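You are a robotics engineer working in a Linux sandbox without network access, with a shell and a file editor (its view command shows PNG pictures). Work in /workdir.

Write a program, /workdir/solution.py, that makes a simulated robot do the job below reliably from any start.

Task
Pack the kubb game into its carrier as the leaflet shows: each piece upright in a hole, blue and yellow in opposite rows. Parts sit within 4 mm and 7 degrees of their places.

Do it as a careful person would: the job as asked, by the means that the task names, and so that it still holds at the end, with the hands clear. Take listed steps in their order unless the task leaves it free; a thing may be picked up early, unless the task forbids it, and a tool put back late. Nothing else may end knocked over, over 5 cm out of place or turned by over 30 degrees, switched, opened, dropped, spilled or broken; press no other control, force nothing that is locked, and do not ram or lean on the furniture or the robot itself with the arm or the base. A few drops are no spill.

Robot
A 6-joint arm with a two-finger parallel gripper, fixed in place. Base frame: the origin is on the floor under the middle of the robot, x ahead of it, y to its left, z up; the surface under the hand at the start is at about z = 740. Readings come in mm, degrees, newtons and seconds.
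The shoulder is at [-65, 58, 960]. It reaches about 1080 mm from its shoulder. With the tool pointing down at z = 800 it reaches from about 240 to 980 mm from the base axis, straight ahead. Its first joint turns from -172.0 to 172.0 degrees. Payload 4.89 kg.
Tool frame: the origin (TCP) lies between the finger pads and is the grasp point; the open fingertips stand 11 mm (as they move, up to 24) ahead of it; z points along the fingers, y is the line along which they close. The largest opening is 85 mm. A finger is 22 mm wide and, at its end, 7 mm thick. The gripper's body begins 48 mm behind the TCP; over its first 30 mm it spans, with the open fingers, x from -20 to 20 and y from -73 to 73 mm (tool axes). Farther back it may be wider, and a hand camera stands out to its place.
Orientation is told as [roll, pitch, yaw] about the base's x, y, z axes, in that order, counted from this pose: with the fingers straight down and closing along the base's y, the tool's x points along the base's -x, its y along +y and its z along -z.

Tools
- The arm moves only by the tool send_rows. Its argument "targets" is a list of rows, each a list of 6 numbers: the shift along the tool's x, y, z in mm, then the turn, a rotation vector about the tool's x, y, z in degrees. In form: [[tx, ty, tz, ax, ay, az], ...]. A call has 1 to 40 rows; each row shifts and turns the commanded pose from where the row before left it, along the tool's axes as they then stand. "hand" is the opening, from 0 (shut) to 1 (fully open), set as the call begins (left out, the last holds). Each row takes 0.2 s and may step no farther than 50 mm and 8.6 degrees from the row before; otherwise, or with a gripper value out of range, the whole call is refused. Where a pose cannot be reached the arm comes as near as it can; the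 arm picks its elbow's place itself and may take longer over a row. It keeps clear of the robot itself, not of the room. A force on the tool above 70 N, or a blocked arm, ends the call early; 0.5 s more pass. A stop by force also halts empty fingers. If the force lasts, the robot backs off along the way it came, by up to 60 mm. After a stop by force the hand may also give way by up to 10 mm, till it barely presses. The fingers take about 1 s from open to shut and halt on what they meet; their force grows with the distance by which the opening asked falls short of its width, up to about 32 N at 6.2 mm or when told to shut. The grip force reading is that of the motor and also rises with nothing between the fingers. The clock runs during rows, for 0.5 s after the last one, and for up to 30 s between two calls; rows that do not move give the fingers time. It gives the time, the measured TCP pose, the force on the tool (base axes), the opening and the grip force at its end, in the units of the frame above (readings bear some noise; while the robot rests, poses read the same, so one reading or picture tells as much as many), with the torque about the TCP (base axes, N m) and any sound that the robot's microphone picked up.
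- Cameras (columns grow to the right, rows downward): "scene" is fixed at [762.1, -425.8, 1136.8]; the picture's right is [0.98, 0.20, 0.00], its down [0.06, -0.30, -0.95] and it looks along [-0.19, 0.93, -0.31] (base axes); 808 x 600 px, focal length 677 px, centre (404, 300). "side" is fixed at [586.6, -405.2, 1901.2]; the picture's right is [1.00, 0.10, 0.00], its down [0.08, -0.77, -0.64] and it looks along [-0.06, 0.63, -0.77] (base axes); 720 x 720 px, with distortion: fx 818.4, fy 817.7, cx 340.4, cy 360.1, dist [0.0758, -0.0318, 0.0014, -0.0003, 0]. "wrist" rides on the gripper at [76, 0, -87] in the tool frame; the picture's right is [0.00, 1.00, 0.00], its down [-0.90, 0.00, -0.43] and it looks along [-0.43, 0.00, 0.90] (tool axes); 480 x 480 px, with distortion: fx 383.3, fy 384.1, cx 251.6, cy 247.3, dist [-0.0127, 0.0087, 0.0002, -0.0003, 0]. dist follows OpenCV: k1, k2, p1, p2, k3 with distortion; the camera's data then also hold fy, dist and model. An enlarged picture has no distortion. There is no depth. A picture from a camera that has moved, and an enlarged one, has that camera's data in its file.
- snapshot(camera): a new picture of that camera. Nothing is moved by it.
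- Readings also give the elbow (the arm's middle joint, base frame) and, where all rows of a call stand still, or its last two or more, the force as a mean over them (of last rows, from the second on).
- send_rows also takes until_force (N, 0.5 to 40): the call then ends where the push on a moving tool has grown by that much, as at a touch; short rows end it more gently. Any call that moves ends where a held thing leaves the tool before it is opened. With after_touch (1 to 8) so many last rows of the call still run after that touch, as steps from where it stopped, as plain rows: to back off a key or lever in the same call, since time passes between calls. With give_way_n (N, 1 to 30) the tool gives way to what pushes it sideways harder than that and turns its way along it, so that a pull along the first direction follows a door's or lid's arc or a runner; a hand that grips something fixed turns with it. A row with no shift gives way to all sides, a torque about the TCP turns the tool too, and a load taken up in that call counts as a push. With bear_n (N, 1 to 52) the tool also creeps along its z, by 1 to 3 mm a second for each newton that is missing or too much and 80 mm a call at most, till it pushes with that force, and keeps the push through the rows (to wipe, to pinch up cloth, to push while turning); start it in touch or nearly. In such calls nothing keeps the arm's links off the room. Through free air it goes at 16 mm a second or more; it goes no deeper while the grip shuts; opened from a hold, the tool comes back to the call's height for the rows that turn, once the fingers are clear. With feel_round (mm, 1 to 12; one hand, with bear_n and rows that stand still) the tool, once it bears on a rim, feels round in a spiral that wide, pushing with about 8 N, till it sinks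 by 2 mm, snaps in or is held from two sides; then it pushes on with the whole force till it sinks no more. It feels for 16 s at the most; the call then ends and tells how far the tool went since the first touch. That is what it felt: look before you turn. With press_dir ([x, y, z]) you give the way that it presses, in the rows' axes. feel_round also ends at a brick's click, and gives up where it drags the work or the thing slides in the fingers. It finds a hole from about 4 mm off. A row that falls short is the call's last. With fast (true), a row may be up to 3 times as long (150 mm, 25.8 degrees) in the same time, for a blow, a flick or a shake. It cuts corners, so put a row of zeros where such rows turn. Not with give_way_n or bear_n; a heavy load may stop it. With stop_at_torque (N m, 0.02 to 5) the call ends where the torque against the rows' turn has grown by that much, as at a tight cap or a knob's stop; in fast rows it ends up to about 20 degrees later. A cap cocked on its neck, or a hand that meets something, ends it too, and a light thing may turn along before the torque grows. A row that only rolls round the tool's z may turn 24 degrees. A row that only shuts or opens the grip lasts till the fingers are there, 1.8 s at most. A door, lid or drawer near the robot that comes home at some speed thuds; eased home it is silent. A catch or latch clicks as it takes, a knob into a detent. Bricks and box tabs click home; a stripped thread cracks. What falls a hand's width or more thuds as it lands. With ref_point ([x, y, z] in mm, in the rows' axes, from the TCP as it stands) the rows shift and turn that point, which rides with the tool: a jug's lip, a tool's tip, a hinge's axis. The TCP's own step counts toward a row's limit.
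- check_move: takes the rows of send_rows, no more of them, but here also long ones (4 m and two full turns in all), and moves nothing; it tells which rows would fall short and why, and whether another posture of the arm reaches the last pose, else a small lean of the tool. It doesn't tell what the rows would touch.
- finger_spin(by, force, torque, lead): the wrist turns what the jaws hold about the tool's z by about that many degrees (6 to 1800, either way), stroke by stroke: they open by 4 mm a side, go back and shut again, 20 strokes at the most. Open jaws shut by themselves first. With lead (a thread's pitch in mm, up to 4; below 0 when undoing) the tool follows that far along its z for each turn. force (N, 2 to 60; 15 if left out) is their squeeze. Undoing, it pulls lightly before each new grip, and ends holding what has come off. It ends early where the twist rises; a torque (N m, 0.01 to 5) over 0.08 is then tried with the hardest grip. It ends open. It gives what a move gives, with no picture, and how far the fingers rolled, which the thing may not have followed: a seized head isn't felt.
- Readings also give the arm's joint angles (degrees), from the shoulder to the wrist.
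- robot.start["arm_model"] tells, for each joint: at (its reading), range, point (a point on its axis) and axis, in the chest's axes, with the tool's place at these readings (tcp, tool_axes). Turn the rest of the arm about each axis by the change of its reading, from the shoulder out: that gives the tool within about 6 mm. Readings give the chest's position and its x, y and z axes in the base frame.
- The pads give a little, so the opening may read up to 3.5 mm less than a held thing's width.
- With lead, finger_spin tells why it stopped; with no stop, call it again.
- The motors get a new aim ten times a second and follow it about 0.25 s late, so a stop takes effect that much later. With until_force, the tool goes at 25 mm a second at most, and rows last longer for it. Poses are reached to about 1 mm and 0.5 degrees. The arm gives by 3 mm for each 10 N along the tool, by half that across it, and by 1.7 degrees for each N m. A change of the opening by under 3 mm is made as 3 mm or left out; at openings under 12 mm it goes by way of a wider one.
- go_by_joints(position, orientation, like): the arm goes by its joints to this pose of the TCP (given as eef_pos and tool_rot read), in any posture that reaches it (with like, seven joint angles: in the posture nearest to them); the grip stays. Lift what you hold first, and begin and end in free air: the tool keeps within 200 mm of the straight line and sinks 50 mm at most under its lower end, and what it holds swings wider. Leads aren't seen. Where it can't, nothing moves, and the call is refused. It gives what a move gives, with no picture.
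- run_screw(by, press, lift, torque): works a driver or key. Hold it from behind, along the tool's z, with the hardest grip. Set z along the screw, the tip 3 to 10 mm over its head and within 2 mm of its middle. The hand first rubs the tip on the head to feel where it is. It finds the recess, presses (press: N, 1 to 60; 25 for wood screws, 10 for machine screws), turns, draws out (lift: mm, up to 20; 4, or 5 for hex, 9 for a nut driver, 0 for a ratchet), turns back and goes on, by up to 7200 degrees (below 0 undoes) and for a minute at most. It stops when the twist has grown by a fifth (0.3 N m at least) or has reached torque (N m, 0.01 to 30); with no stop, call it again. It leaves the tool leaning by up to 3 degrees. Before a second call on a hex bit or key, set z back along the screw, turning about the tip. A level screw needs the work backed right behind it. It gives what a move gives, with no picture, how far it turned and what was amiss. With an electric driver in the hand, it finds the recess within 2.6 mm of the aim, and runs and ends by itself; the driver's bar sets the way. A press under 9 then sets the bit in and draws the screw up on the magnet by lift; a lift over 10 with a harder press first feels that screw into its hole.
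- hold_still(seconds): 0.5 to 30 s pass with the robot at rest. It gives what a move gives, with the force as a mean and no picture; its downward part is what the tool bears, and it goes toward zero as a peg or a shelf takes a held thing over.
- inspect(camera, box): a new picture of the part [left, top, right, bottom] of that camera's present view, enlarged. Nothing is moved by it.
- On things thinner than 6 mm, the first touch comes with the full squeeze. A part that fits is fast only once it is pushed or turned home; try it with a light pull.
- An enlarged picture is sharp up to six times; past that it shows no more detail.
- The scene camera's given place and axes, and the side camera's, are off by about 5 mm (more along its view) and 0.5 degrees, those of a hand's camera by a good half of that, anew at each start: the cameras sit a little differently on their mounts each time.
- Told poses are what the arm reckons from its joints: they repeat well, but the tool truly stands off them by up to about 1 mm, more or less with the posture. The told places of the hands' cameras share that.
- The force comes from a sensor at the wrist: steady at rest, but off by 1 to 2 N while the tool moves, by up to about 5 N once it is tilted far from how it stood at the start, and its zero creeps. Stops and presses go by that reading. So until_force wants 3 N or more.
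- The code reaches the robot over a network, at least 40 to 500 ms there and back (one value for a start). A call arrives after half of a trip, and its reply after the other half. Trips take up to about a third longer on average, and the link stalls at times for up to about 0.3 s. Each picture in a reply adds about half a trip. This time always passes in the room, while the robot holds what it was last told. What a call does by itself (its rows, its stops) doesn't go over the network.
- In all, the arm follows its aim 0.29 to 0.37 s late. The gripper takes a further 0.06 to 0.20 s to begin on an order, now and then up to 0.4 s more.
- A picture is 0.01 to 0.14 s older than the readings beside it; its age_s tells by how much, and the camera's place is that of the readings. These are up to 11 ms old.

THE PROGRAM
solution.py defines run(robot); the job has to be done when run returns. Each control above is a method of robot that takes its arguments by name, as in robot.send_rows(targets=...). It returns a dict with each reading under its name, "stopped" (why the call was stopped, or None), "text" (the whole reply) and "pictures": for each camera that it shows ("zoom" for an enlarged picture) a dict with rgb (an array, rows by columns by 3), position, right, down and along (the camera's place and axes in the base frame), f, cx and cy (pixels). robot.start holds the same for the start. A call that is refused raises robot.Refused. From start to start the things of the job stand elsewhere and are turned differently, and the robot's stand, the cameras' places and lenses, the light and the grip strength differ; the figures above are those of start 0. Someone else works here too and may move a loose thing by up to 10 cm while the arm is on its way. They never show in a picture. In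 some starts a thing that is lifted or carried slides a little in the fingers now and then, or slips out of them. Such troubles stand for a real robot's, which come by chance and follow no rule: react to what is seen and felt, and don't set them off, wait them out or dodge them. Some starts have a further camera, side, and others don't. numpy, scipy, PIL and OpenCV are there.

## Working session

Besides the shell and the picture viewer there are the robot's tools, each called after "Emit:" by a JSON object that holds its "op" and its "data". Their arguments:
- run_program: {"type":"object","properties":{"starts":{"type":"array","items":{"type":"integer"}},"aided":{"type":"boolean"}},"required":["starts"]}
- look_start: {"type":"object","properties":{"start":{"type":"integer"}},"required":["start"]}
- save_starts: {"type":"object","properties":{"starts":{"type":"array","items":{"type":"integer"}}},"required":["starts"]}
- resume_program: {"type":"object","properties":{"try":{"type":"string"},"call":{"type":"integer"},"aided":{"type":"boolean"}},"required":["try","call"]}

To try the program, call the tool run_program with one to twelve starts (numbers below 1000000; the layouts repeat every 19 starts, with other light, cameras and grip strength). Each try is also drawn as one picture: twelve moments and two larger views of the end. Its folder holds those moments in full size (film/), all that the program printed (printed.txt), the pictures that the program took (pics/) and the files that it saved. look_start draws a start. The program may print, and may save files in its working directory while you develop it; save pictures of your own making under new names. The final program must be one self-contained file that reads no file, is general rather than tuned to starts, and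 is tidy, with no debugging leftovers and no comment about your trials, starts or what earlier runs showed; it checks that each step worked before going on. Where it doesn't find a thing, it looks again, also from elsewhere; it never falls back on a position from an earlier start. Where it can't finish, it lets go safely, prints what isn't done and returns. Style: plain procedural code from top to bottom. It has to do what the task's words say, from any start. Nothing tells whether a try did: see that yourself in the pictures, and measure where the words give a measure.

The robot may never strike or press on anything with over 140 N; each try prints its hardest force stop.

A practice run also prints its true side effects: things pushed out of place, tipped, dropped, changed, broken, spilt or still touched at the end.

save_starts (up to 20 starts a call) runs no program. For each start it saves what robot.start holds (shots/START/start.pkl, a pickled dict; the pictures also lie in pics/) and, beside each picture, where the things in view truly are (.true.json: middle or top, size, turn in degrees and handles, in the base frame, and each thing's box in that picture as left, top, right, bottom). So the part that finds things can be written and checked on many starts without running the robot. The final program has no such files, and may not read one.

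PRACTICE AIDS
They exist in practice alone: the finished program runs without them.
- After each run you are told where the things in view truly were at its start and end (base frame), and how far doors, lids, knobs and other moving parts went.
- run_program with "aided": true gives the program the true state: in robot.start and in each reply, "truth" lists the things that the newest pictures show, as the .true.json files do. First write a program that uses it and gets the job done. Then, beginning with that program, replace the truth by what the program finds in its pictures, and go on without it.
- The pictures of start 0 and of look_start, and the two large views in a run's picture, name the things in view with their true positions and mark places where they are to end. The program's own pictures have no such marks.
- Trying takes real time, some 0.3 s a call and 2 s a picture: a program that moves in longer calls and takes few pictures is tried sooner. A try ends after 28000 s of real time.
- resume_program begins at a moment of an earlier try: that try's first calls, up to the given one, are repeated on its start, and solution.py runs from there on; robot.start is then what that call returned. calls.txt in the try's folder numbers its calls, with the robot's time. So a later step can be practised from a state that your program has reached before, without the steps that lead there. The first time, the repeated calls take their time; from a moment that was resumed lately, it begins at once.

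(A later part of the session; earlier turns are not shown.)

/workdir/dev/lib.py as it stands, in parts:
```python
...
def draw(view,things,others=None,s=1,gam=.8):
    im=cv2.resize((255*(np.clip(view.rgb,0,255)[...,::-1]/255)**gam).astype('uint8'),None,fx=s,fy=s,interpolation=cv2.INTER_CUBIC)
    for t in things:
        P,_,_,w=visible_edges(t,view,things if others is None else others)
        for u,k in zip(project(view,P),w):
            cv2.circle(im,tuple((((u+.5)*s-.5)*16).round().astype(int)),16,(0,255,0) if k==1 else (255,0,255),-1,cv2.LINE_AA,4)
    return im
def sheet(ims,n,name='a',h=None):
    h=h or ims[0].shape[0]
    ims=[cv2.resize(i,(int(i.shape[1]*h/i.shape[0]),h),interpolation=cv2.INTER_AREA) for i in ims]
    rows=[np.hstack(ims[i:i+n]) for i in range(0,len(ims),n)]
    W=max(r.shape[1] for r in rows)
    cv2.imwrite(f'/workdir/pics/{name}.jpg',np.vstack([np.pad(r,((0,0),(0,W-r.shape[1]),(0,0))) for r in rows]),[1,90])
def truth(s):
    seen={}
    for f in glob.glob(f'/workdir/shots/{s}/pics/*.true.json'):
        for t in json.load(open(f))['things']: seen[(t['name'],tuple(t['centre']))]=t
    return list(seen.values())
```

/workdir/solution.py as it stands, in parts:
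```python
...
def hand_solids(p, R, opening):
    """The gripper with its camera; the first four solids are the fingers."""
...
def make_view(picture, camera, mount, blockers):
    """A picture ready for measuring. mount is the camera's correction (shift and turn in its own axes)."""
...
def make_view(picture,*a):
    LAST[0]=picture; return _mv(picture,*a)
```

Emit:
{"op": "run_program", "data": {"starts": [0,1,3,5,7,8,10,11,12,13,14,17], "aided": true}}

```text
start 0: the program ran to its end; ended at 49 s after 28 calls; force stops 0; side effects: none; picture: runs/004_start0/film.png
truly, at the start (base frame, mm): kubb carrier middle [563.0, 559.0, 760.0], turned -125.0 degrees; kubb block middle [282.0, 638.0, 766.0], turned 11.0 degrees; kubb block middle [294.0, 816.0, 790.0], turned -57.0 degrees; kubb block middle [425.0, 766.0, 790.0], turned -54.0 degrees; kubb block middle [199.0, 730.0, 790.0], turned -51.0 degrees; kubb block middle [329.0, 680.0, 790.0], turned -48.0 degrees; kubb block middle [348.0, 837.0, 790.0], turned 50.0 degrees; kubb block middle [472.0, 809.0, 766.0], turned 11.0 degrees; kubb block middle [246.0, 773.0, 766.0], turned 11.0 degrees; kubb block middle [377.0, 723.0, 766.0], turned 11.0 degrees; kubb block middle [357.0, 911.0, 790.0], turned 118.0 degrees; throwing baton middle [732.0, 174.0, 760.0], turned -134.0 degrees; throwing baton middle [768.0, 211.0, 760.0], turned -134.0 degrees; throwing baton middle [804.0, 249.0, 760.0], turned -134.0 degrees; throwing baton middle [840.0, 286.0, 760.0], turned -134.0 degrees; throwing baton middle [876.0, 323.0, 760.0], turned -134.0 degrees
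truly, at the end (base frame, mm): kubb carrier middle [563.0, 559.0, 760.0], turned -125.0 degrees; kubb block middle [282.0, 638.0, 766.0], turned 11.0 degrees; kubb block middle [294.0, 816.0, 790.0], turned -57.0 degrees; kubb block middle [425.0, 766.0, 790.0], turned -54.0 degrees; kubb block middle [199.0, 730.0, 790.0], turned -51.0 degrees; kubb block middle [329.0, 680.0, 790.0], turned -48.0 degrees; kubb block middle [348.0, 837.0, 790.0], turned 50.0 degrees; kubb block middle [472.0, 809.0, 766.0], turned 11.0 degrees; kubb block middle [246.0, 773.0, 766.0], turned 11.0 degrees; kubb block middle [377.0, 723.0, 766.0], turned 11.0 degrees; kubb block middle [357.0, 911.0, 790.0], turned 118.0 degrees; throwing baton middle [732.0, 174.0, 760.0], turned -134.0 degrees; throwing baton middle [768.0, 211.0, 760.0], turned -134.0 degrees; throwing baton middle [804.0, 249.0, 760.0], turned -134.0 degrees; throwing baton middle [840.0, 286.0, 760.0], turned -134.0 degrees; throwing baton middle [876.0, 323.0, 760.0], turned -134.0 degrees

start 1: the program ran to its end; ended at 55 s after 28 calls; force stops 0; side effects: none; picture: runs/004_start1/film.png
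truly, at the start (base frame, mm): kubb carrier middle [543.0, 465.0, 760.0], turned -122.0 degrees; kubb block middle [290.0, 552.0, 766.0], turned -80.0 degrees; kubb block middle [265.0, 791.0, 790.0], turned 143.0 degrees; kubb block middle [454.0, 661.0, 790.0], turned -101.0 degrees; kubb block middle [159.0, 651.0, 790.0], turned 151.0 degrees; kubb block middle [344.0, 583.0, 790.0], turned -175.0 degrees; kubb block middle [320.0, 779.0, 790.0], turned -37.0 degrees; kubb block middle [456.0, 747.0, 766.0], turned -80.0 degrees; kubb block middle [237.0, 681.0, 766.0], turned -80.0 degrees; kubb block middle [373.0, 650.0, 766.0], turned -80.0 degrees; kubb block middle [361.0, 828.0, 790.0], turned -25.0 degrees; throwing baton middle [747.0, 120.0, 760.0], turned -140.0 degrees; throwing baton middle [787.0, 154.0, 760.0], turned -140.0 degrees; throwing baton middle [827.0, 187.0, 760.0], turned -140.0 degrees; throwing baton middle [867.0, 221.0, 760.0], turned -140.0 degrees; throwing baton middle [906.0, 254.0, 760.0], turned -140.0 degrees
truly, at the end (base frame, mm): kubb carrier middle [543.0, 465.0, 760.0], turned -122.0 degrees; kubb block middle [290.0, 552.0, 766.0], turned -80.0 degrees; kubb block middle [265.0, 791.0, 790.0], turned 143.0 degrees; kubb block middle [454.0, 661.0, 790.0], turned -101.0 degrees; kubb block middle [159.0, 651.0, 790.0], turned 151.0 degrees; kubb block middle [344.0, 583.0, 790.0], turned -175.0 degrees; kubb block middle [320.0, 779.0, 790.0], turned -37.0 degrees; kubb block middle [456.0, 747.0, 766.0], turned -80.0 degrees; kubb block middle [237.0, 681.0, 766.0], turned -80.0 degrees; kubb block middle [373.0, 650.0, 766.0], turned -80.0 degrees; kubb block middle [361.0, 828.0, 790.0], turned -25.0 degrees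; throwing baton middle [747.0, 120.0, 760.0], turned -140.0 degrees; throwing baton middle [787.0, 154.0, 760.0], turned -140.0 degrees; throwing baton middle [827.0, 187.0, 760.0], turned -140.0 degrees; throwing baton middle [867.0, 221.0, 760.0], turned -140.0 degrees; throwing baton middle [906.0, 254.0, 760.0], turned -140.0 degrees

start 3: the program ran to its end; ended at 50 s after 28 calls; force stops 0; side effects: none; picture: runs/004_start3/film.png
truly, at the start (base frame, mm): kubb carrier middle [542.0, 551.0, 760.0], turned -155.0 degrees; kubb block middle [250.0, 651.0, 766.0], turned -38.0 degrees; kubb block middle [347.0, 822.0, 790.0], turned -78.0 degrees; kubb block middle [264.0, 834.0, 790.0], turned -161.0 degrees; kubb block middle [152.0, 732.0, 790.0], turned -177.0 degrees; kubb block middle [322.0, 655.0, 790.0], turned -67.0 degrees; kubb block middle [303.0, 884.0, 790.0], turned -106.0 degrees; kubb block middle [447.0, 816.0, 766.0], turned -38.0 degrees; kubb block middle [220.0, 787.0, 766.0], turned -38.0 degrees; kubb block middle [349.0, 734.0, 766.0], turned -38.0 degrees; kubb block middle [381.0, 925.0, 790.0], turned -69.0 degrees; throwing baton middle [693.0, 210.0, 760.0], turned -135.0 degrees; throwing baton middle [730.0, 246.0, 760.0], turned -135.0 degrees; throwing baton middle [767.0, 283.0, 760.0], turned -135.0 degrees; throwing baton middle [804.0, 319.0, 760.0], turned -135.0 degrees; throwing baton middle [841.0, 356.0, 760.0], turned -135.0 degrees
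truly, at the end (base frame, mm): kubb carrier middle [542.0, 551.0, 760.0], turned -155.0 degrees; kubb block middle [250.0, 651.0, 766.0], turned -38.0 degrees; kubb block middle [347.0, 822.0, 790.0], turned -78.0 degrees; kubb block middle [264.0, 834.0, 790.0], turned -161.0 degrees; kubb block middle [152.0, 732.0, 790.0], turned -177.0 degrees; kubb block middle [322.0, 655.0, 790.0], turned -67.0 degrees; kubb block middle [303.0, 884.0, 790.0], turned -106.0 degrees; kubb block middle [447.0, 816.0, 766.0], turned -38.0 degrees; kubb block middle [220.0, 787.0, 766.0], turned -38.0 degrees; kubb block middle [349.0, 734.0, 766.0], turned -38.0 degrees; kubb block middle [381.0, 925.0, 790.0], turned -69.0 degrees; throwing baton middle [693.0, 210.0, 760.0], turned -135.0 degrees; throwing baton middle [730.0, 246.0, 760.0], turned -135.0 degrees; throwing baton middle [767.0, 283.0, 760.0], turned -135.0 degrees; throwing baton middle [804.0, 319.0, 760.0], turned -135.0 degrees; throwing baton middle [841.0, 356.0, 760.0], turned -135.0 degrees

start 5: the program ran to its end; ended at 53 s after 28 calls; force stops 0; side effects: none; picture: runs/004_start5/film.png
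truly, at the start (base frame, mm): kubb carrier middle [512.0, 605.0, 760.0], turned -141.0 degrees; kubb block middle [211.0, 698.0, 766.0], turned 68.0 degrees; kubb block middle [201.0, 905.0, 790.0], turned -143.0 degrees; kubb block middle [137.0, 767.0, 790.0], turned -62.0 degrees; kubb block middle [294.0, 713.0, 790.0], turned 24.0 degrees; kubb block middle [319.0, 862.0, 790.0], turned 48.0 degrees; kubb block middle [242.0, 742.0, 790.0], turned 27.0 degrees; kubb block middle [407.0, 863.0, 766.0], turned 68.0 degrees; kubb block middle [180.0, 834.0, 766.0], turned 68.0 degrees; kubb block middle [309.0, 780.0, 766.0], turned 68.0 degrees; kubb block middle [281.0, 942.0, 790.0], turned -154.0 degrees; throwing baton middle [637.0, 289.0, 760.0], turned -136.0 degrees; throwing baton middle [674.0, 325.0, 760.0], turned -136.0 degrees; throwing baton middle [712.0, 361.0, 760.0], turned -136.0 degrees; throwing baton middle [749.0, 397.0, 760.0], turned -136.0 degrees; throwing baton middle [787.0, 433.0, 760.0], turned -136.0 degrees
truly, at the end (base frame, mm): kubb carrier middle [512.0, 605.0, 760.0], turned -141.0 degrees; kubb block middle [211.0, 698.0, 766.0], turned 68.0 degrees; kubb block middle [201.0, 905.0, 790.0], turned -143.0 degrees; kubb block middle [137.0, 767.0, 790.0], turned -62.0 degrees; kubb block middle [294.0, 713.0, 790.0], turned 24.0 degrees; kubb block middle [319.0, 862.0, 790.0], turned 48.0 degrees; kubb block middle [242.0, 742.0, 790.0], turned 27.0 degrees; kubb block middle [407.0, 863.0, 766.0], turned 68.0 degrees; kubb block middle [180.0, 834.0, 766.0], turned 68.0 degrees; kubb block middle [309.0, 780.0, 766.0], turned 68.0 degrees; kubb block middle [281.0, 942.0, 790.0], turned -154.0 degrees; throwing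 baton middle [637.0, 289.0, 760.0], turned -136.0 degrees; throwing baton middle [674.0, 325.0, 760.0], turned -136.0 degrees; throwing baton middle [712.0, 361.0, 760.0], turned -136.0 degrees; throwing baton middle [749.0, 397.0, 760.0], turned -136.0 degrees; throwing baton middle [787.0, 433.0, 760.0], turned -136.0 degrees

start 7: the program ran to its end; ended at 47 s after 28 calls; force stops 0; side effects: none; picture: runs/004_start7/film.png
truly, at the start (base frame, mm): kubb carrier middle [488.0, 488.0, 760.0], turned -45.0 degrees; kubb block middle [201.0, 552.0, 766.0], turned 149.0 degrees; kubb block middle [199.0, 780.0, 790.0], turned -148.0 degrees; kubb block middle [336.0, 676.0, 790.0], turned -34.0 degrees; kubb block middle [137.0, 610.0, 790.0], turned 32.0 degrees; kubb block middle [291.0, 565.0, 790.0], turned -174.0 degrees; kubb block middle [288.0, 747.0, 790.0], turned 39.0 degrees; kubb block middle [382.0, 734.0, 766.0], turned 149.0 degrees; kubb block middle [159.0, 685.0, 766.0], turned 149.0 degrees; kubb block middle [292.0, 643.0, 766.0], turned 149.0 degrees; kubb block middle [256.0, 849.0, 790.0], turned -118.0 degrees; throwing baton middle [633.0, 125.0, 760.0], turned -138.0 degrees; throwing baton middle [671.0, 160.0, 760.0], turned -138.0 degrees; throwing baton middle [710.0, 195.0, 760.0], turned -138.0 degrees; throwing baton middle [749.0, 229.0, 760.0], turned -138.0 degrees; throwing baton middle [787.0, 264.0, 760.0], turned -138.0 degrees
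truly, at the end (base frame, mm): kubb carrier middle [488.0, 488.0, 760.0], turned -45.0 degrees; kubb block middle [201.0, 552.0, 766.0], turned 149.0 degrees; kubb block middle [199.0, 780.0, 790.0], turned -148.0 degrees; kubb block middle [336.0, 676.0, 790.0], turned -34.0 degrees; kubb block middle [137.0, 610.0, 790.0], turned 32.0 degrees; kubb block middle [291.0, 565.0, 790.0], turned -174.0 degrees; kubb block middle [288.0, 747.0, 790.0], turned 39.0 degrees; kubb block middle [382.0, 734.0, 766.0], turned 149.0 degrees; kubb block middle [159.0, 685.0, 766.0], turned 149.0 degrees; kubb block middle [292.0, 643.0, 766.0], turned 149.0 degrees; kubb block middle [256.0, 849.0, 790.0], turned -118.0 degrees; throwing baton middle [633.0, 125.0, 760.0], turned -138.0 degrees; throwing baton middle [671.0, 160.0, 760.0], turned -138.0 degrees; throwing baton middle [710.0, 195.0, 760.0], turned -138.0 degrees; throwing baton middle [749.0, 229.0, 760.0], turned -138.0 degrees; throwing baton middle [787.0, 264.0, 760.0], turned -138.0 degrees

start 8: the program ran to its end; ended at 50 s after 28 calls; force stops 0; side effects: none; picture: runs/004_start8/film.png
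truly, at the start (base frame, mm): kubb carrier middle [523.0, 550.0, 760.0], turned 51.0 degrees; kubb block middle [304.0, 623.0, 766.0], turned -172.0 degrees; kubb block middle [385.0, 801.0, 790.0], turned 20.0 degrees; kubb block middle [437.0, 761.0, 790.0], turned -50.0 degrees; kubb block middle [349.0, 665.0, 790.0], turned -144.0 degrees; kubb block middle [328.0, 769.0, 790.0], turned -44.0 degrees; kubb block middle [380.0, 910.0, 790.0], turned 156.0 degrees; kubb block middle [481.0, 808.0, 766.0], turned -172.0 degrees; kubb block middle [259.0, 755.0, 766.0], turned -172.0 degrees; kubb block middle [393.0, 715.0, 766.0], turned -172.0 degrees; kubb block middle [424.0, 872.0, 790.0], turned -52.0 degrees; throwing baton middle [734.0, 169.0, 760.0], turned -147.0 degrees; throwing baton middle [778.0, 197.0, 760.0], turned -147.0 degrees; throwing baton middle [822.0, 225.0, 760.0], turned -147.0 degrees; throwing baton middle [865.0, 253.0, 760.0], turned -147.0 degrees; throwing baton middle [909.0, 281.0, 760.0], turned -147.0 degrees
truly, at the end (base frame, mm): kubb carrier middle [523.0, 550.0, 760.0], turned 51.0 degrees; kubb block middle [304.0, 623.0, 766.0], turned -172.0 degrees; kubb block middle [385.0, 801.0, 790.0], turned 20.0 degrees; kubb block middle [437.0, 761.0, 790.0], turned -50.0 degrees; kubb block middle [349.0, 665.0, 790.0], turned -144.0 degrees; kubb block middle [328.0, 769.0, 790.0], turned -44.0 degrees; kubb block middle [380.0, 910.0, 790.0], turned 156.0 degrees; kubb block middle [481.0, 808.0, 766.0], turned -172.0 degrees; kubb block middle [259.0, 755.0, 766.0], turned -172.0 degrees; kubb block middle [393.0, 715.0, 766.0], turned -172.0 degrees; kubb block middle [424.0, 872.0, 790.0], turned -52.0 degrees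; throwing baton middle [734.0, 169.0, 760.0], turned -147.0 degrees; throwing baton middle [778.0, 197.0, 760.0], turned -147.0 degrees; throwing baton middle [822.0, 225.0, 760.0], turned -147.0 degrees; throwing baton middle [865.0, 253.0, 760.0], turned -147.0 degrees; throwing baton middle [909.0, 281.0, 760.0], turned -147.0 degrees

start 10: the program ran to its end; ended at 44 s after 28 calls; force stops 0; side effects: none; picture: runs/004_start10/film.png
truly, at the start (base frame, mm): kubb carrier middle [468.0, 487.0, 760.0], turned -45.0 degrees; kubb block middle [195.0, 552.0, 766.0], turned -123.0 degrees; kubb block middle [295.0, 771.0, 790.0], turned 26.0 degrees; kubb block middle [346.0, 657.0, 790.0], turned -152.0 degrees; kubb block middle [67.0, 666.0, 790.0], turned -73.0 degrees; kubb block middle [219.0, 814.0, 790.0], turned -123.0 degrees; kubb block middle [279.0, 560.0, 790.0], turned -142.0 degrees; kubb block middle [378.0, 731.0, 766.0], turned -123.0 degrees; kubb block middle [154.0, 685.0, 766.0], turned -123.0 degrees; kubb block middle [287.0, 641.0, 766.0], turned -123.0 degrees; kubb block middle [271.0, 852.0, 790.0], turned 153.0 degrees; throwing baton middle [673.0, 114.0, 760.0], turned -125.0 degrees; throwing baton middle [703.0, 156.0, 760.0], turned -125.0 degrees; throwing baton middle [733.0, 198.0, 760.0], turned -125.0 degrees; throwing baton middle [764.0, 241.0, 760.0], turned -125.0 degrees; throwing baton middle [794.0, 283.0, 760.0], turned -125.0 degrees
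truly, at the end (base frame, mm): kubb carrier middle [468.0, 487.0, 760.0], turned -45.0 degrees; kubb block middle [195.0, 552.0, 766.0], turned -123.0 degrees; kubb block middle [295.0, 771.0, 790.0], turned 26.0 degrees; kubb block middle [346.0, 657.0, 790.0], turned -152.0 degrees; kubb block middle [67.0, 666.0, 790.0], turned -73.0 degrees; kubb block middle [219.0, 814.0, 790.0], turned -123.0 degrees; kubb block middle [279.0, 560.0, 790.0], turned -142.0 degrees; kubb block middle [378.0, 731.0, 766.0], turned -123.0 degrees; kubb block middle [154.0, 685.0, 766.0], turned -123.0 degrees; kubb block middle [287.0, 641.0, 766.0], turned -123.0 degrees; kubb block middle [271.0, 852.0, 790.0], turned 153.0 degrees; throwing baton middle [673.0, 114.0, 760.0], turned -125.0 degrees; throwing baton middle [703.0, 156.0, 760.0], turned -125.0 degrees; throwing baton middle [733.0, 198.0, 760.0], turned -125.0 degrees; throwing baton middle [764.0, 241.0, 760.0], turned -125.0 degrees; throwing baton middle [794.0, 283.0, 760.0], turned -125.0 degrees

start 11: the program ran to its end; ended at 48 s after 28 calls; force stops 0; side effects: none; picture: runs/004_start11/film.png
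truly, at the start (base frame, mm): kubb carrier middle [371.0, 498.0, 760.0], turned 39.0 degrees; kubb block middle [97.0, 580.0, 766.0], turned 163.0 degrees; kubb block middle [124.0, 643.0, 790.0], turned 146.0 degrees; kubb block middle [230.0, 718.0, 790.0], turned -50.0 degrees; kubb block middle [67.0, 793.0, 790.0], turned 101.0 degrees; kubb block middle [183.0, 598.0, 790.0], turned -14.0 degrees; kubb block middle [153.0, 787.0, 790.0], turned -126.0 degrees; kubb block middle [275.0, 764.0, 766.0], turned 163.0 degrees; kubb block middle [52.0, 712.0, 766.0], turned 163.0 degrees; kubb block middle [186.0, 672.0, 766.0], turned 163.0 degrees; kubb block middle [164.0, 873.0, 790.0], turned -73.0 degrees; throwing baton middle [514.0, 173.0, 760.0], turned -139.0 degrees; throwing baton middle [554.0, 207.0, 760.0], turned -139.0 degrees; throwing baton middle [593.0, 241.0, 760.0], turned -139.0 degrees; throwing baton middle [632.0, 275.0, 760.0], turned -139.0 degrees; throwing baton middle [672.0, 309.0, 760.0], turned -139.0 degrees
truly, at the end (base frame, mm): kubb carrier middle [371.0, 498.0, 760.0], turned 39.0 degrees; kubb block middle [97.0, 580.0, 766.0], turned 163.0 degrees; kubb block middle [124.0, 643.0, 790.0], turned 146.0 degrees; kubb block middle [230.0, 718.0, 790.0], turned -50.0 degrees; kubb block middle [67.0, 793.0, 790.0], turned 101.0 degrees; kubb block middle [183.0, 598.0, 790.0], turned -14.0 degrees; kubb block middle [153.0, 787.0, 790.0], turned -126.0 degrees; kubb block middle [275.0, 764.0, 766.0], turned 163.0 degrees; kubb block middle [52.0, 712.0, 766.0], turned 163.0 degrees; kubb block middle [186.0, 672.0, 766.0], turned 163.0 degrees; kubb block middle [164.0, 873.0, 790.0], turned -73.0 degrees; throwing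 baton middle [514.0, 173.0, 760.0], turned -139.0 degrees; throwing baton middle [554.0, 207.0, 760.0], turned -139.0 degrees; throwing baton middle [593.0, 241.0, 760.0], turned -139.0 degrees; throwing baton middle [632.0, 275.0, 760.0], turned -139.0 degrees; throwing baton middle [672.0, 309.0, 760.0], turned -139.0 degrees

start 12: the program ran to its end; ended at 46 s after 28 calls; force stops 0; side effects: none; picture: runs/004_start12/film.png
truly, at the start (base frame, mm): kubb carrier middle [424.0, 579.0, 760.0], turned -47.0 degrees; kubb block middle [114.0, 663.0, 766.0], turned 144.0 degrees; kubb block middle [132.0, 840.0, 790.0], turned -59.0 degrees; kubb block middle [248.0, 815.0, 790.0], turned 130.0 degrees; kubb block middle [37.0, 721.0, 790.0], turned -102.0 degrees; kubb block middle [151.0, 741.0, 790.0], turned -140.0 degrees; kubb block middle [212.0, 855.0, 790.0], turned 127.0 degrees; kubb block middle [310.0, 827.0, 766.0], turned 144.0 degrees; kubb block middle [83.0, 799.0, 766.0], turned 144.0 degrees; kubb block middle [212.0, 745.0, 766.0], turned 144.0 degrees; kubb block middle [258.0, 899.0, 790.0], turned 136.0 degrees; throwing baton middle [592.0, 189.0, 760.0], turned -129.0 degrees; throwing baton middle [625.0, 229.0, 760.0], turned -129.0 degrees; throwing baton middle [657.0, 269.0, 760.0], turned -129.0 degrees; throwing baton middle [690.0, 310.0, 760.0], turned -129.0 degrees; throwing baton middle [723.0, 350.0, 760.0], turned -129.0 degrees
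truly, at the end (base frame, mm): kubb carrier middle [424.0, 579.0, 760.0], turned -47.0 degrees; kubb block middle [114.0, 663.0, 766.0], turned 144.0 degrees; kubb block middle [132.0, 840.0, 790.0], turned -59.0 degrees; kubb block middle [248.0, 815.0, 790.0], turned 130.0 degrees; kubb block middle [37.0, 721.0, 790.0], turned -102.0 degrees; kubb block middle [151.0, 741.0, 790.0], turned -140.0 degrees; kubb block middle [212.0, 855.0, 790.0], turned 127.0 degrees; kubb block middle [310.0, 827.0, 766.0], turned 144.0 degrees; kubb block middle [83.0, 799.0, 766.0], turned 144.0 degrees; kubb block middle [212.0, 745.0, 766.0], turned 144.0 degrees; kubb block middle [258.0, 899.0, 790.0], turned 136.0 degrees; throwing baton middle [592.0, 189.0, 760.0], turned -129.0 degrees; throwing baton middle [625.0, 229.0, 760.0], turned -129.0 degrees; throwing baton middle [657.0, 269.0, 760.0], turned -129.0 degrees; throwing baton middle [690.0, 310.0, 760.0], turned -129.0 degrees; throwing baton middle [723.0, 350.0, 760.0], turned -129.0 degrees

start 13: the program ran to its end; ended at 56 s after 28 calls; force stops 0; side effects: none; picture: runs/004_start13/film.png
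truly, at the start (base frame, mm): kubb carrier middle [514.0, 643.0, 760.0], turned -51.0 degrees; kubb block middle [181.0, 718.0, 766.0], turned 73.0 degrees; kubb block middle [262.0, 717.0, 790.0], turned -38.0 degrees; kubb block middle [214.0, 886.0, 790.0], turned -56.0 degrees; kubb block middle [114.0, 805.0, 790.0], turned -98.0 degrees; kubb block middle [206.0, 786.0, 790.0], turned 5.0 degrees; kubb block middle [355.0, 745.0, 780.0], turned 35.0 degrees; kubb block middle [372.0, 889.0, 766.0], turned 73.0 degrees; kubb block middle [146.0, 854.0, 766.0], turned 73.0 degrees; kubb block middle [277.0, 804.0, 766.0], turned 73.0 degrees; kubb block middle [226.0, 972.0, 790.0], turned 116.0 degrees; throwing baton middle [639.0, 256.0, 760.0], turned -137.0 degrees; throwing baton middle [677.0, 292.0, 760.0], turned -137.0 degrees; throwing baton middle [715.0, 328.0, 760.0], turned -137.0 degrees; throwing baton middle [753.0, 363.0, 760.0], turned -137.0 degrees; throwing baton middle [791.0, 399.0, 760.0], turned -137.0 degrees
truly, at the end (base frame, mm): kubb carrier middle [514.0, 643.0, 760.0], turned -51.0 degrees; kubb block middle [181.0, 718.0, 766.0], turned 73.0 degrees; kubb block middle [262.0, 717.0, 790.0], turned -38.0 degrees; kubb block middle [214.0, 886.0, 790.0], turned -56.0 degrees; kubb block middle [114.0, 805.0, 790.0], turned -98.0 degrees; kubb block middle [206.0, 786.0, 790.0], turned 5.0 degrees; kubb block middle [355.0, 745.0, 780.0], turned 35.0 degrees; kubb block middle [372.0, 889.0, 766.0], turned 73.0 degrees; kubb block middle [146.0, 854.0, 766.0], turned 73.0 degrees; kubb block middle [277.0, 804.0, 766.0], turned 73.0 degrees; kubb block middle [226.0, 972.0, 790.0], turned 116.0 degrees; throwing baton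 middle [639.0, 256.0, 760.0], turned -137.0 degrees; throwing baton middle [677.0, 292.0, 760.0], turned -137.0 degrees; throwing baton middle [715.0, 328.0, 760.0], turned -137.0 degrees; throwing baton middle [753.0, 363.0, 760.0], turned -137.0 degrees; throwing baton middle [791.0, 399.0, 760.0], turned -137.0 degrees

start 14: the program ran to its end; ended at 46 s after 28 calls; force stops 0; side effects: none; picture: runs/004_start14/film.png
truly, at the start (base frame, mm): kubb carrier middle [597.0, 484.0, 760.0], turned -119.0 degrees; kubb block middle [312.0, 598.0, 766.0], turned -5.0 degrees; kubb block middle [317.0, 776.0, 790.0], turned -55.0 degrees; kubb block middle [439.0, 758.0, 790.0], turned 117.0 degrees; kubb block middle [173.0, 704.0, 790.0], turned 59.0 degrees; kubb block middle [397.0, 603.0, 790.0], turned 165.0 degrees; kubb block middle [363.0, 820.0, 790.0], turned -43.0 degrees; kubb block middle [495.0, 776.0, 766.0], turned -5.0 degrees; kubb block middle [271.0, 731.0, 766.0], turned -5.0 degrees; kubb block middle [404.0, 687.0, 766.0], turned -5.0 degrees; kubb block middle [415.0, 857.0, 790.0], turned -70.0 degrees; throwing baton middle [754.0, 163.0, 760.0], turned -133.0 degrees; throwing baton middle [790.0, 201.0, 760.0], turned -133.0 degrees; throwing baton middle [825.0, 239.0, 760.0], turned -133.0 degrees; throwing baton middle [861.0, 277.0, 760.0], turned -133.0 degrees; throwing baton middle [897.0, 314.0, 760.0], turned -133.0 degrees
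truly, at the end (base frame, mm): kubb carrier middle [597.0, 484.0, 760.0], turned -119.0 degrees; kubb block middle [312.0, 598.0, 766.0], turned -5.0 degrees; kubb block middle [317.0, 776.0, 790.0], turned -55.0 degrees; kubb block middle [439.0, 758.0, 790.0], turned 117.0 degrees; kubb block middle [173.0, 704.0, 790.0], turned 59.0 degrees; kubb block middle [397.0, 603.0, 790.0], turned 165.0 degrees; kubb block middle [363.0, 820.0, 790.0], turned -43.0 degrees; kubb block middle [495.0, 776.0, 766.0], turned -5.0 degrees; kubb block middle [271.0, 731.0, 766.0], turned -5.0 degrees; kubb block middle [404.0, 687.0, 766.0], turned -5.0 degrees; kubb block middle [415.0, 857.0, 790.0], turned -70.0 degrees; throwing baton middle [754.0, 163.0, 760.0], turned -133.0 degrees; throwing baton middle [790.0, 201.0, 760.0], turned -133.0 degrees; throwing baton middle [825.0, 239.0, 760.0], turned -133.0 degrees; throwing baton middle [861.0, 277.0, 760.0], turned -133.0 degrees; throwing baton middle [897.0, 314.0, 760.0], turned -133.0 degrees

start 17: the program ran to its end; ended at 46 s after 28 calls; force stops 0; side effects: none; picture: runs/004_start17/film.png
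truly, at the start (base frame, mm): kubb carrier middle [547.0, 578.0, 760.0], turned 44.0 degrees; kubb block middle [243.0, 672.0, 766.0], turned 110.0 degrees; kubb block middle [332.0, 846.0, 790.0], turned 61.0 degrees; kubb block middle [341.0, 682.0, 790.0], turned -142.0 degrees; kubb block middle [180.0, 723.0, 790.0], turned 113.0 degrees; kubb block middle [288.0, 717.0, 790.0], turned -45.0 degrees; kubb block middle [237.0, 906.0, 790.0], turned -19.0 degrees; kubb block middle [424.0, 853.0, 766.0], turned 110.0 degrees; kubb block middle [201.0, 805.0, 766.0], turned 110.0 degrees; kubb block middle [334.0, 762.0, 766.0], turned 110.0 degrees; kubb block middle [344.0, 926.0, 790.0], turned 73.0 degrees; throwing baton middle [657.0, 264.0, 760.0], turned -130.0 degrees; throwing baton middle [690.0, 304.0, 760.0], turned -130.0 degrees; throwing baton middle [723.0, 344.0, 760.0], turned -130.0 degrees; throwing baton middle [757.0, 384.0, 760.0], turned -130.0 degrees; throwing baton middle [790.0, 424.0, 760.0], turned -130.0 degrees
truly, at the end (base frame, mm): kubb carrier middle [547.0, 578.0, 760.0], turned 44.0 degrees; kubb block middle [243.0, 672.0, 766.0], turned 110.0 degrees; kubb block middle [332.0, 846.0, 790.0], turned 61.0 degrees; kubb block middle [341.0, 682.0, 790.0], turned -142.0 degrees; kubb block middle [180.0, 723.0, 790.0], turned 113.0 degrees; kubb block middle [288.0, 717.0, 790.0], turned -45.0 degrees; kubb block middle [237.0, 906.0, 790.0], turned -19.0 degrees; kubb block middle [424.0, 853.0, 766.0], turned 110.0 degrees; kubb block middle [201.0, 805.0, 766.0], turned 110.0 degrees; kubb block middle [334.0, 762.0, 766.0], turned 110.0 degrees; kubb block middle [344.0, 926.0, 790.0], turned 73.0 degrees; throwing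 baton middle [657.0, 264.0, 760.0], turned -130.0 degrees; throwing baton middle [690.0, 304.0, 760.0], turned -130.0 degrees; throwing baton middle [723.0, 344.0, 760.0], turned -130.0 degrees; throwing baton middle [757.0, 384.0, 760.0], turned -130.0 degrees; throwing baton middle [790.0, 424.0, 760.0], turned -130.0 degrees
```

```bash
cd /workdir
cat >> dev/lib.py <<'E'
def load(s):
    c,L=pickle.load(open(f'/workdir/runs/004_start{s}/log.pkl','rb'))
    M={k:np.zeros(6) for k in ('wrist','scene')}
    V=[make_view(l['pic'],l['cam'],M[l['cam']],hand_solids(*l['tool'],l['opening'])) for l in L]
    for v,l in zip(V,L): v.tag=l['tag']
    return c,V
SETS=[0,1,3,5,7,8,10,11,12,13,14,17]
E
cat > dev/t4.py <<'E'
exec(open('/workdir/dev/lib.py').read())
for s in range(19):
    for t in truth(s):
        if 'block' in t['name'] and t['centre'][2] not in (766,790): print(s,t)
c,V=load(13)
W=[v for v in V if v.camera=='wrist']
sheet([draw(v,[]) for v in W],4,h=400)
E
python3 dev/t4.py
```

```text
13 {'name': 'kubb block', 'centre': [355.0, 745.0, 780.0], 'size': [36.0, 36.0, 85.0], 'yaw': 35.0, 'tilt': 50, 'foot_top_z': [739.0, 821.0], 'box': [377, 260, 405, 284]}
```

View /workdir/pics/a.jpg

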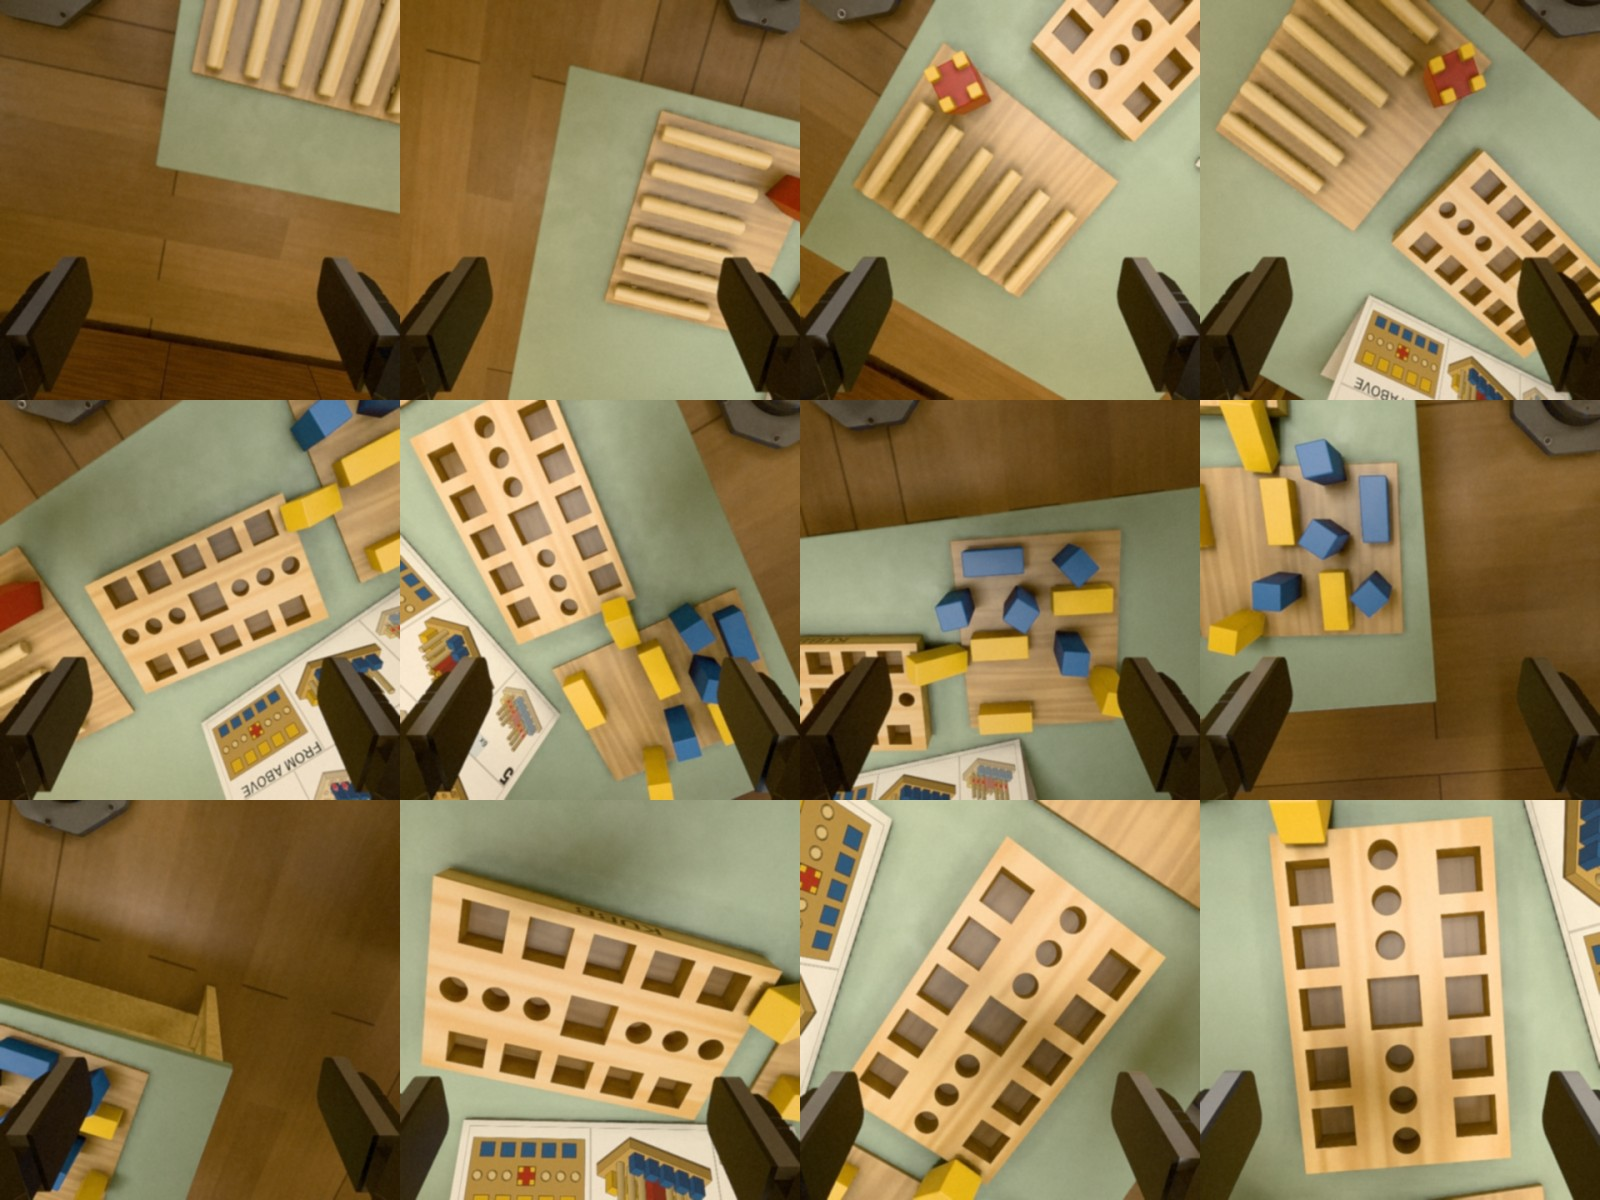

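```bash
cd /workdir; cat >> src/40_find.py <<'E'
def colour_masks(view):
    hue, saturation, value = cv2.split(cv2.cvtColor(cv2.GaussianBlur(view.rgb, (0, 0), 0.8), cv2.COLOR_RGB2HSV))
    return {"yellow": (hue > 38) & (hue < 60) & (saturation > 0.55) & (value > 35),
            "blue": (hue > 170) & (hue < 250) & (saturation > 0.3),
            "king": ((hue < 16) | (hue > 335)) & (saturation > 0.45),
            "baton": (hue > 29) & (hue < 56) & (saturation > 0.2) & (value > 45),
            "leaflet": (saturation < 0.36) & (value > 75) & ((hue < 62) | (hue > 200) | (saturation < 0.08)),
            "table": (hue > 58) & (hue < 200) & (saturation > 0.06) & (saturation < 0.55) & (value > 35)}


def edge_distances(view):
    """For each of twelve edge directions, every pixel's distance to the nearest such edge."""
    tones = cv2.GaussianBlur(view.tones, (0, 0), 0.7)
    gain = 250 / (tones[..., :1] + 40)
    dx, dy = (cv2.Sobel(tones, cv2.CV_32F, i, 1 - i) * gain for i in (1, 0))
    edges = cv2.Canny(dx.astype(np.int16), dy.astype(np.int16), 30, 60, L2gradient=True) > 0
    direction = np.degrees(np.arctan2(2 * np.sum(dx * dy, axis=2), np.sum(dx * dx - dy * dy, axis=2))) / 2 + 90
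    return np.stack([cv2.distanceTransform((~edges | (np.abs((direction - 15 * k + 90) % 180 - 90) > 20))
                                           .astype(np.uint8), cv2.DIST_L2, 3) for k in range(12)])


E
cat > dev/t5.py <<'E'
exec(open('/workdir/dev/lib.py').read())
ims=[]
for s in [0,1,5,8,14,17]:
    c,V=load(s)
    for i in (3,7,11):
        v=V[i]; m=colour_masks(v); im=draw(v,[])//2
        for k,col in (('baton',(40,70,100)),('yellow',(0,200,200)),('blue',(255,0,0)),('king',(0,0,255)),('leaflet',(160,160,160)),('table',(0,90,0))): im[m[k]]=col
        im[edge_distances(v).min(0)==0]=255
        ims.append(cv2.resize(im,(330,330),interpolation=cv2.INTER_AREA))
sheet(ims,6)
E
python3 dev/t5.py
```

```text
(no output)
```

View /workdir/pics/a.jpg

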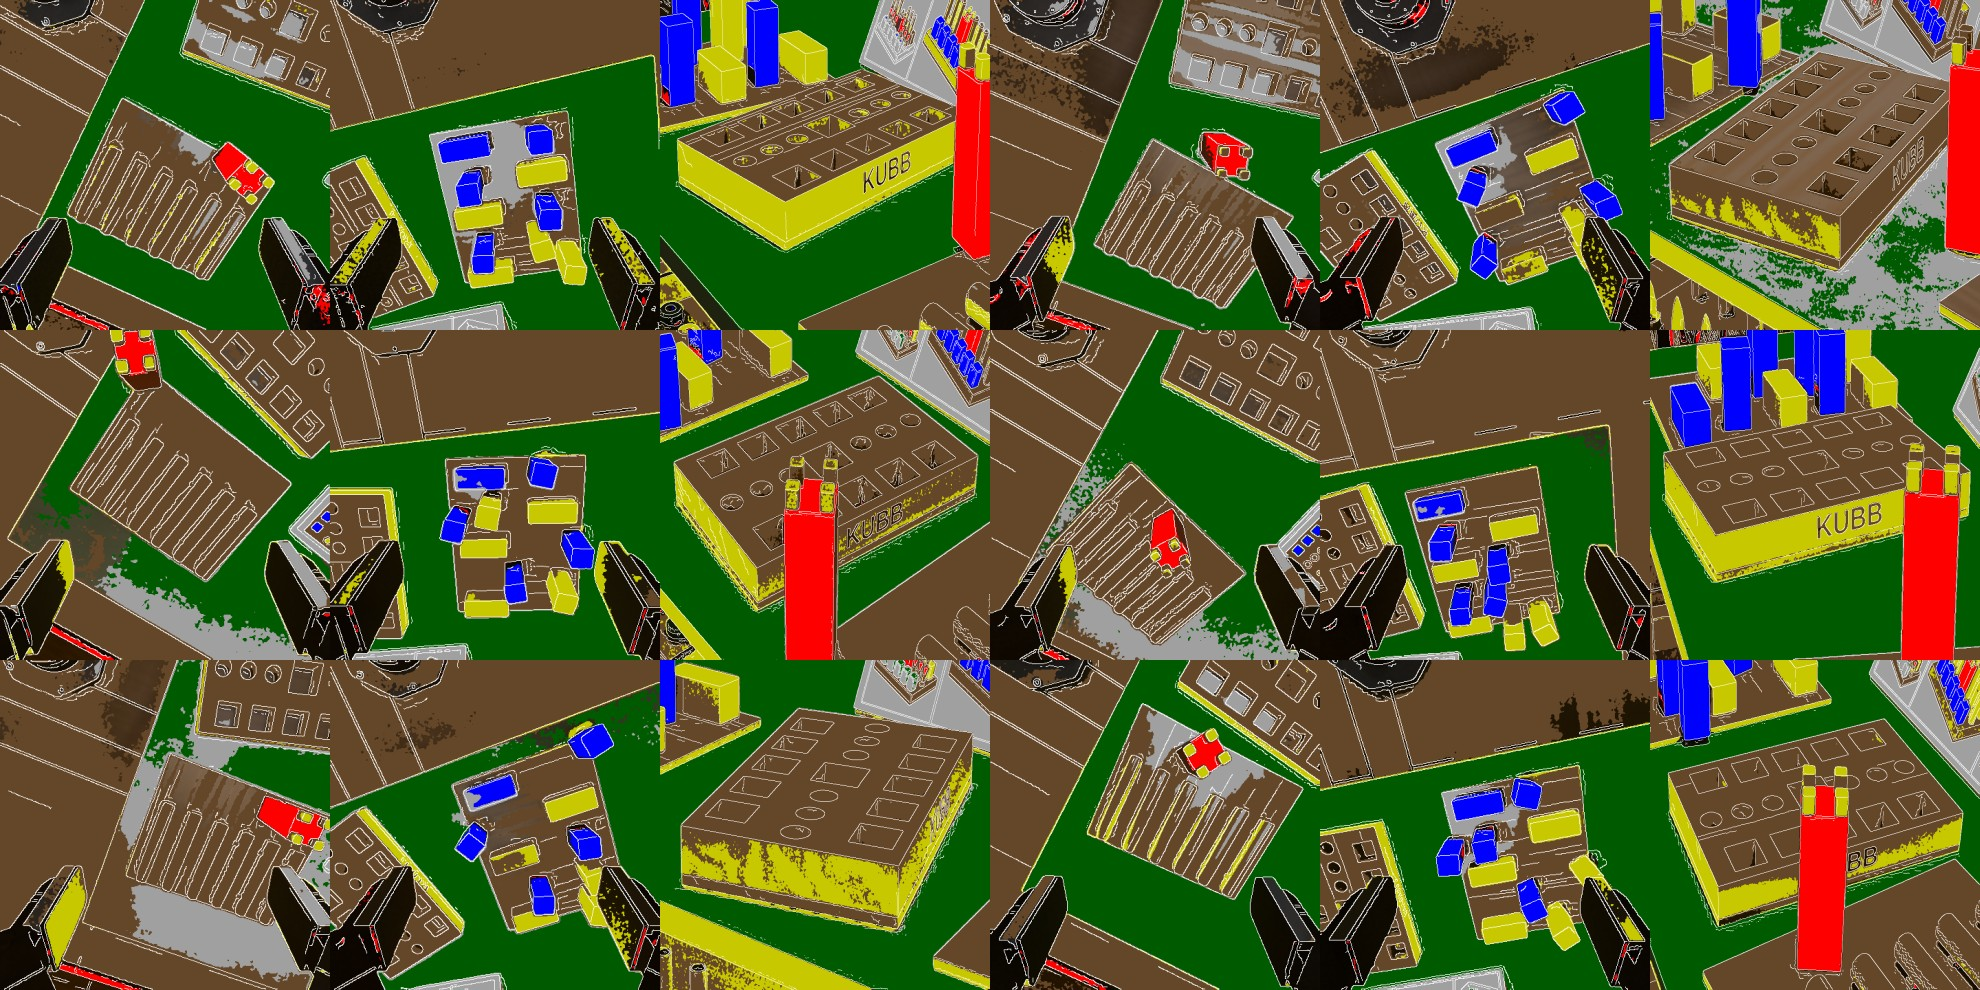

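```bash
cd /workdir; python3 - <<'E'
s=open('src/40_find.py').read()
s=s[:s.index('def colour_masks')]
s+='''def tint(view, kind):
    """An image that is higher, by about 1, on a thing of this kind than around it."""
    r, g, b = cv2.split(view.rgb)
    if kind == "yellow":
        return np.clip((np.minimum(g, 0.85 * r) - 0.5 * r - 0.6 * b) / (r + 80) / 0.06, -0.6, 1.6)
    if kind == "blue":
        return np.clip((b + 0.5 * g - 1.5 * r) / (g + 25) / 0.5, -0.3, 1.2)
    if kind == "king":
        return np.clip((r - 1.6 * g) / (r + 30) / 0.25, -0.2, 1.2)
    if kind == "baton":
        return np.maximum((1.15 * np.minimum(g, 0.9 * r) - 0.55 * r - 0.55 * b) / 12, -0.3)
    return np.log(np.minimum(r, 1.3 * b) + 30) / 0.3 - 16.5


'''
open('src/40_find.py','w').write(s)
E
cat > dev/t5.py <<'E'
exec(open('/workdir/dev/lib.py').read())
ims=[]
for s in [0,1,5,8,14,17]:
    c,V=load(s)
    for i,k in ((3,'baton'),(7,'yellow'),(1,'leaflet')):
        im=cv2.applyColorMap(np.clip((tint(V[i],k)+.6)/3.2*255,0,255).astype('uint8'),cv2.COLORMAP_TURBO)
        ims.append(cv2.resize(im,(320,320),interpolation=cv2.INTER_AREA))
sheet(ims,6)
E
python3 dev/t5.py
```

```text
(no output)
```

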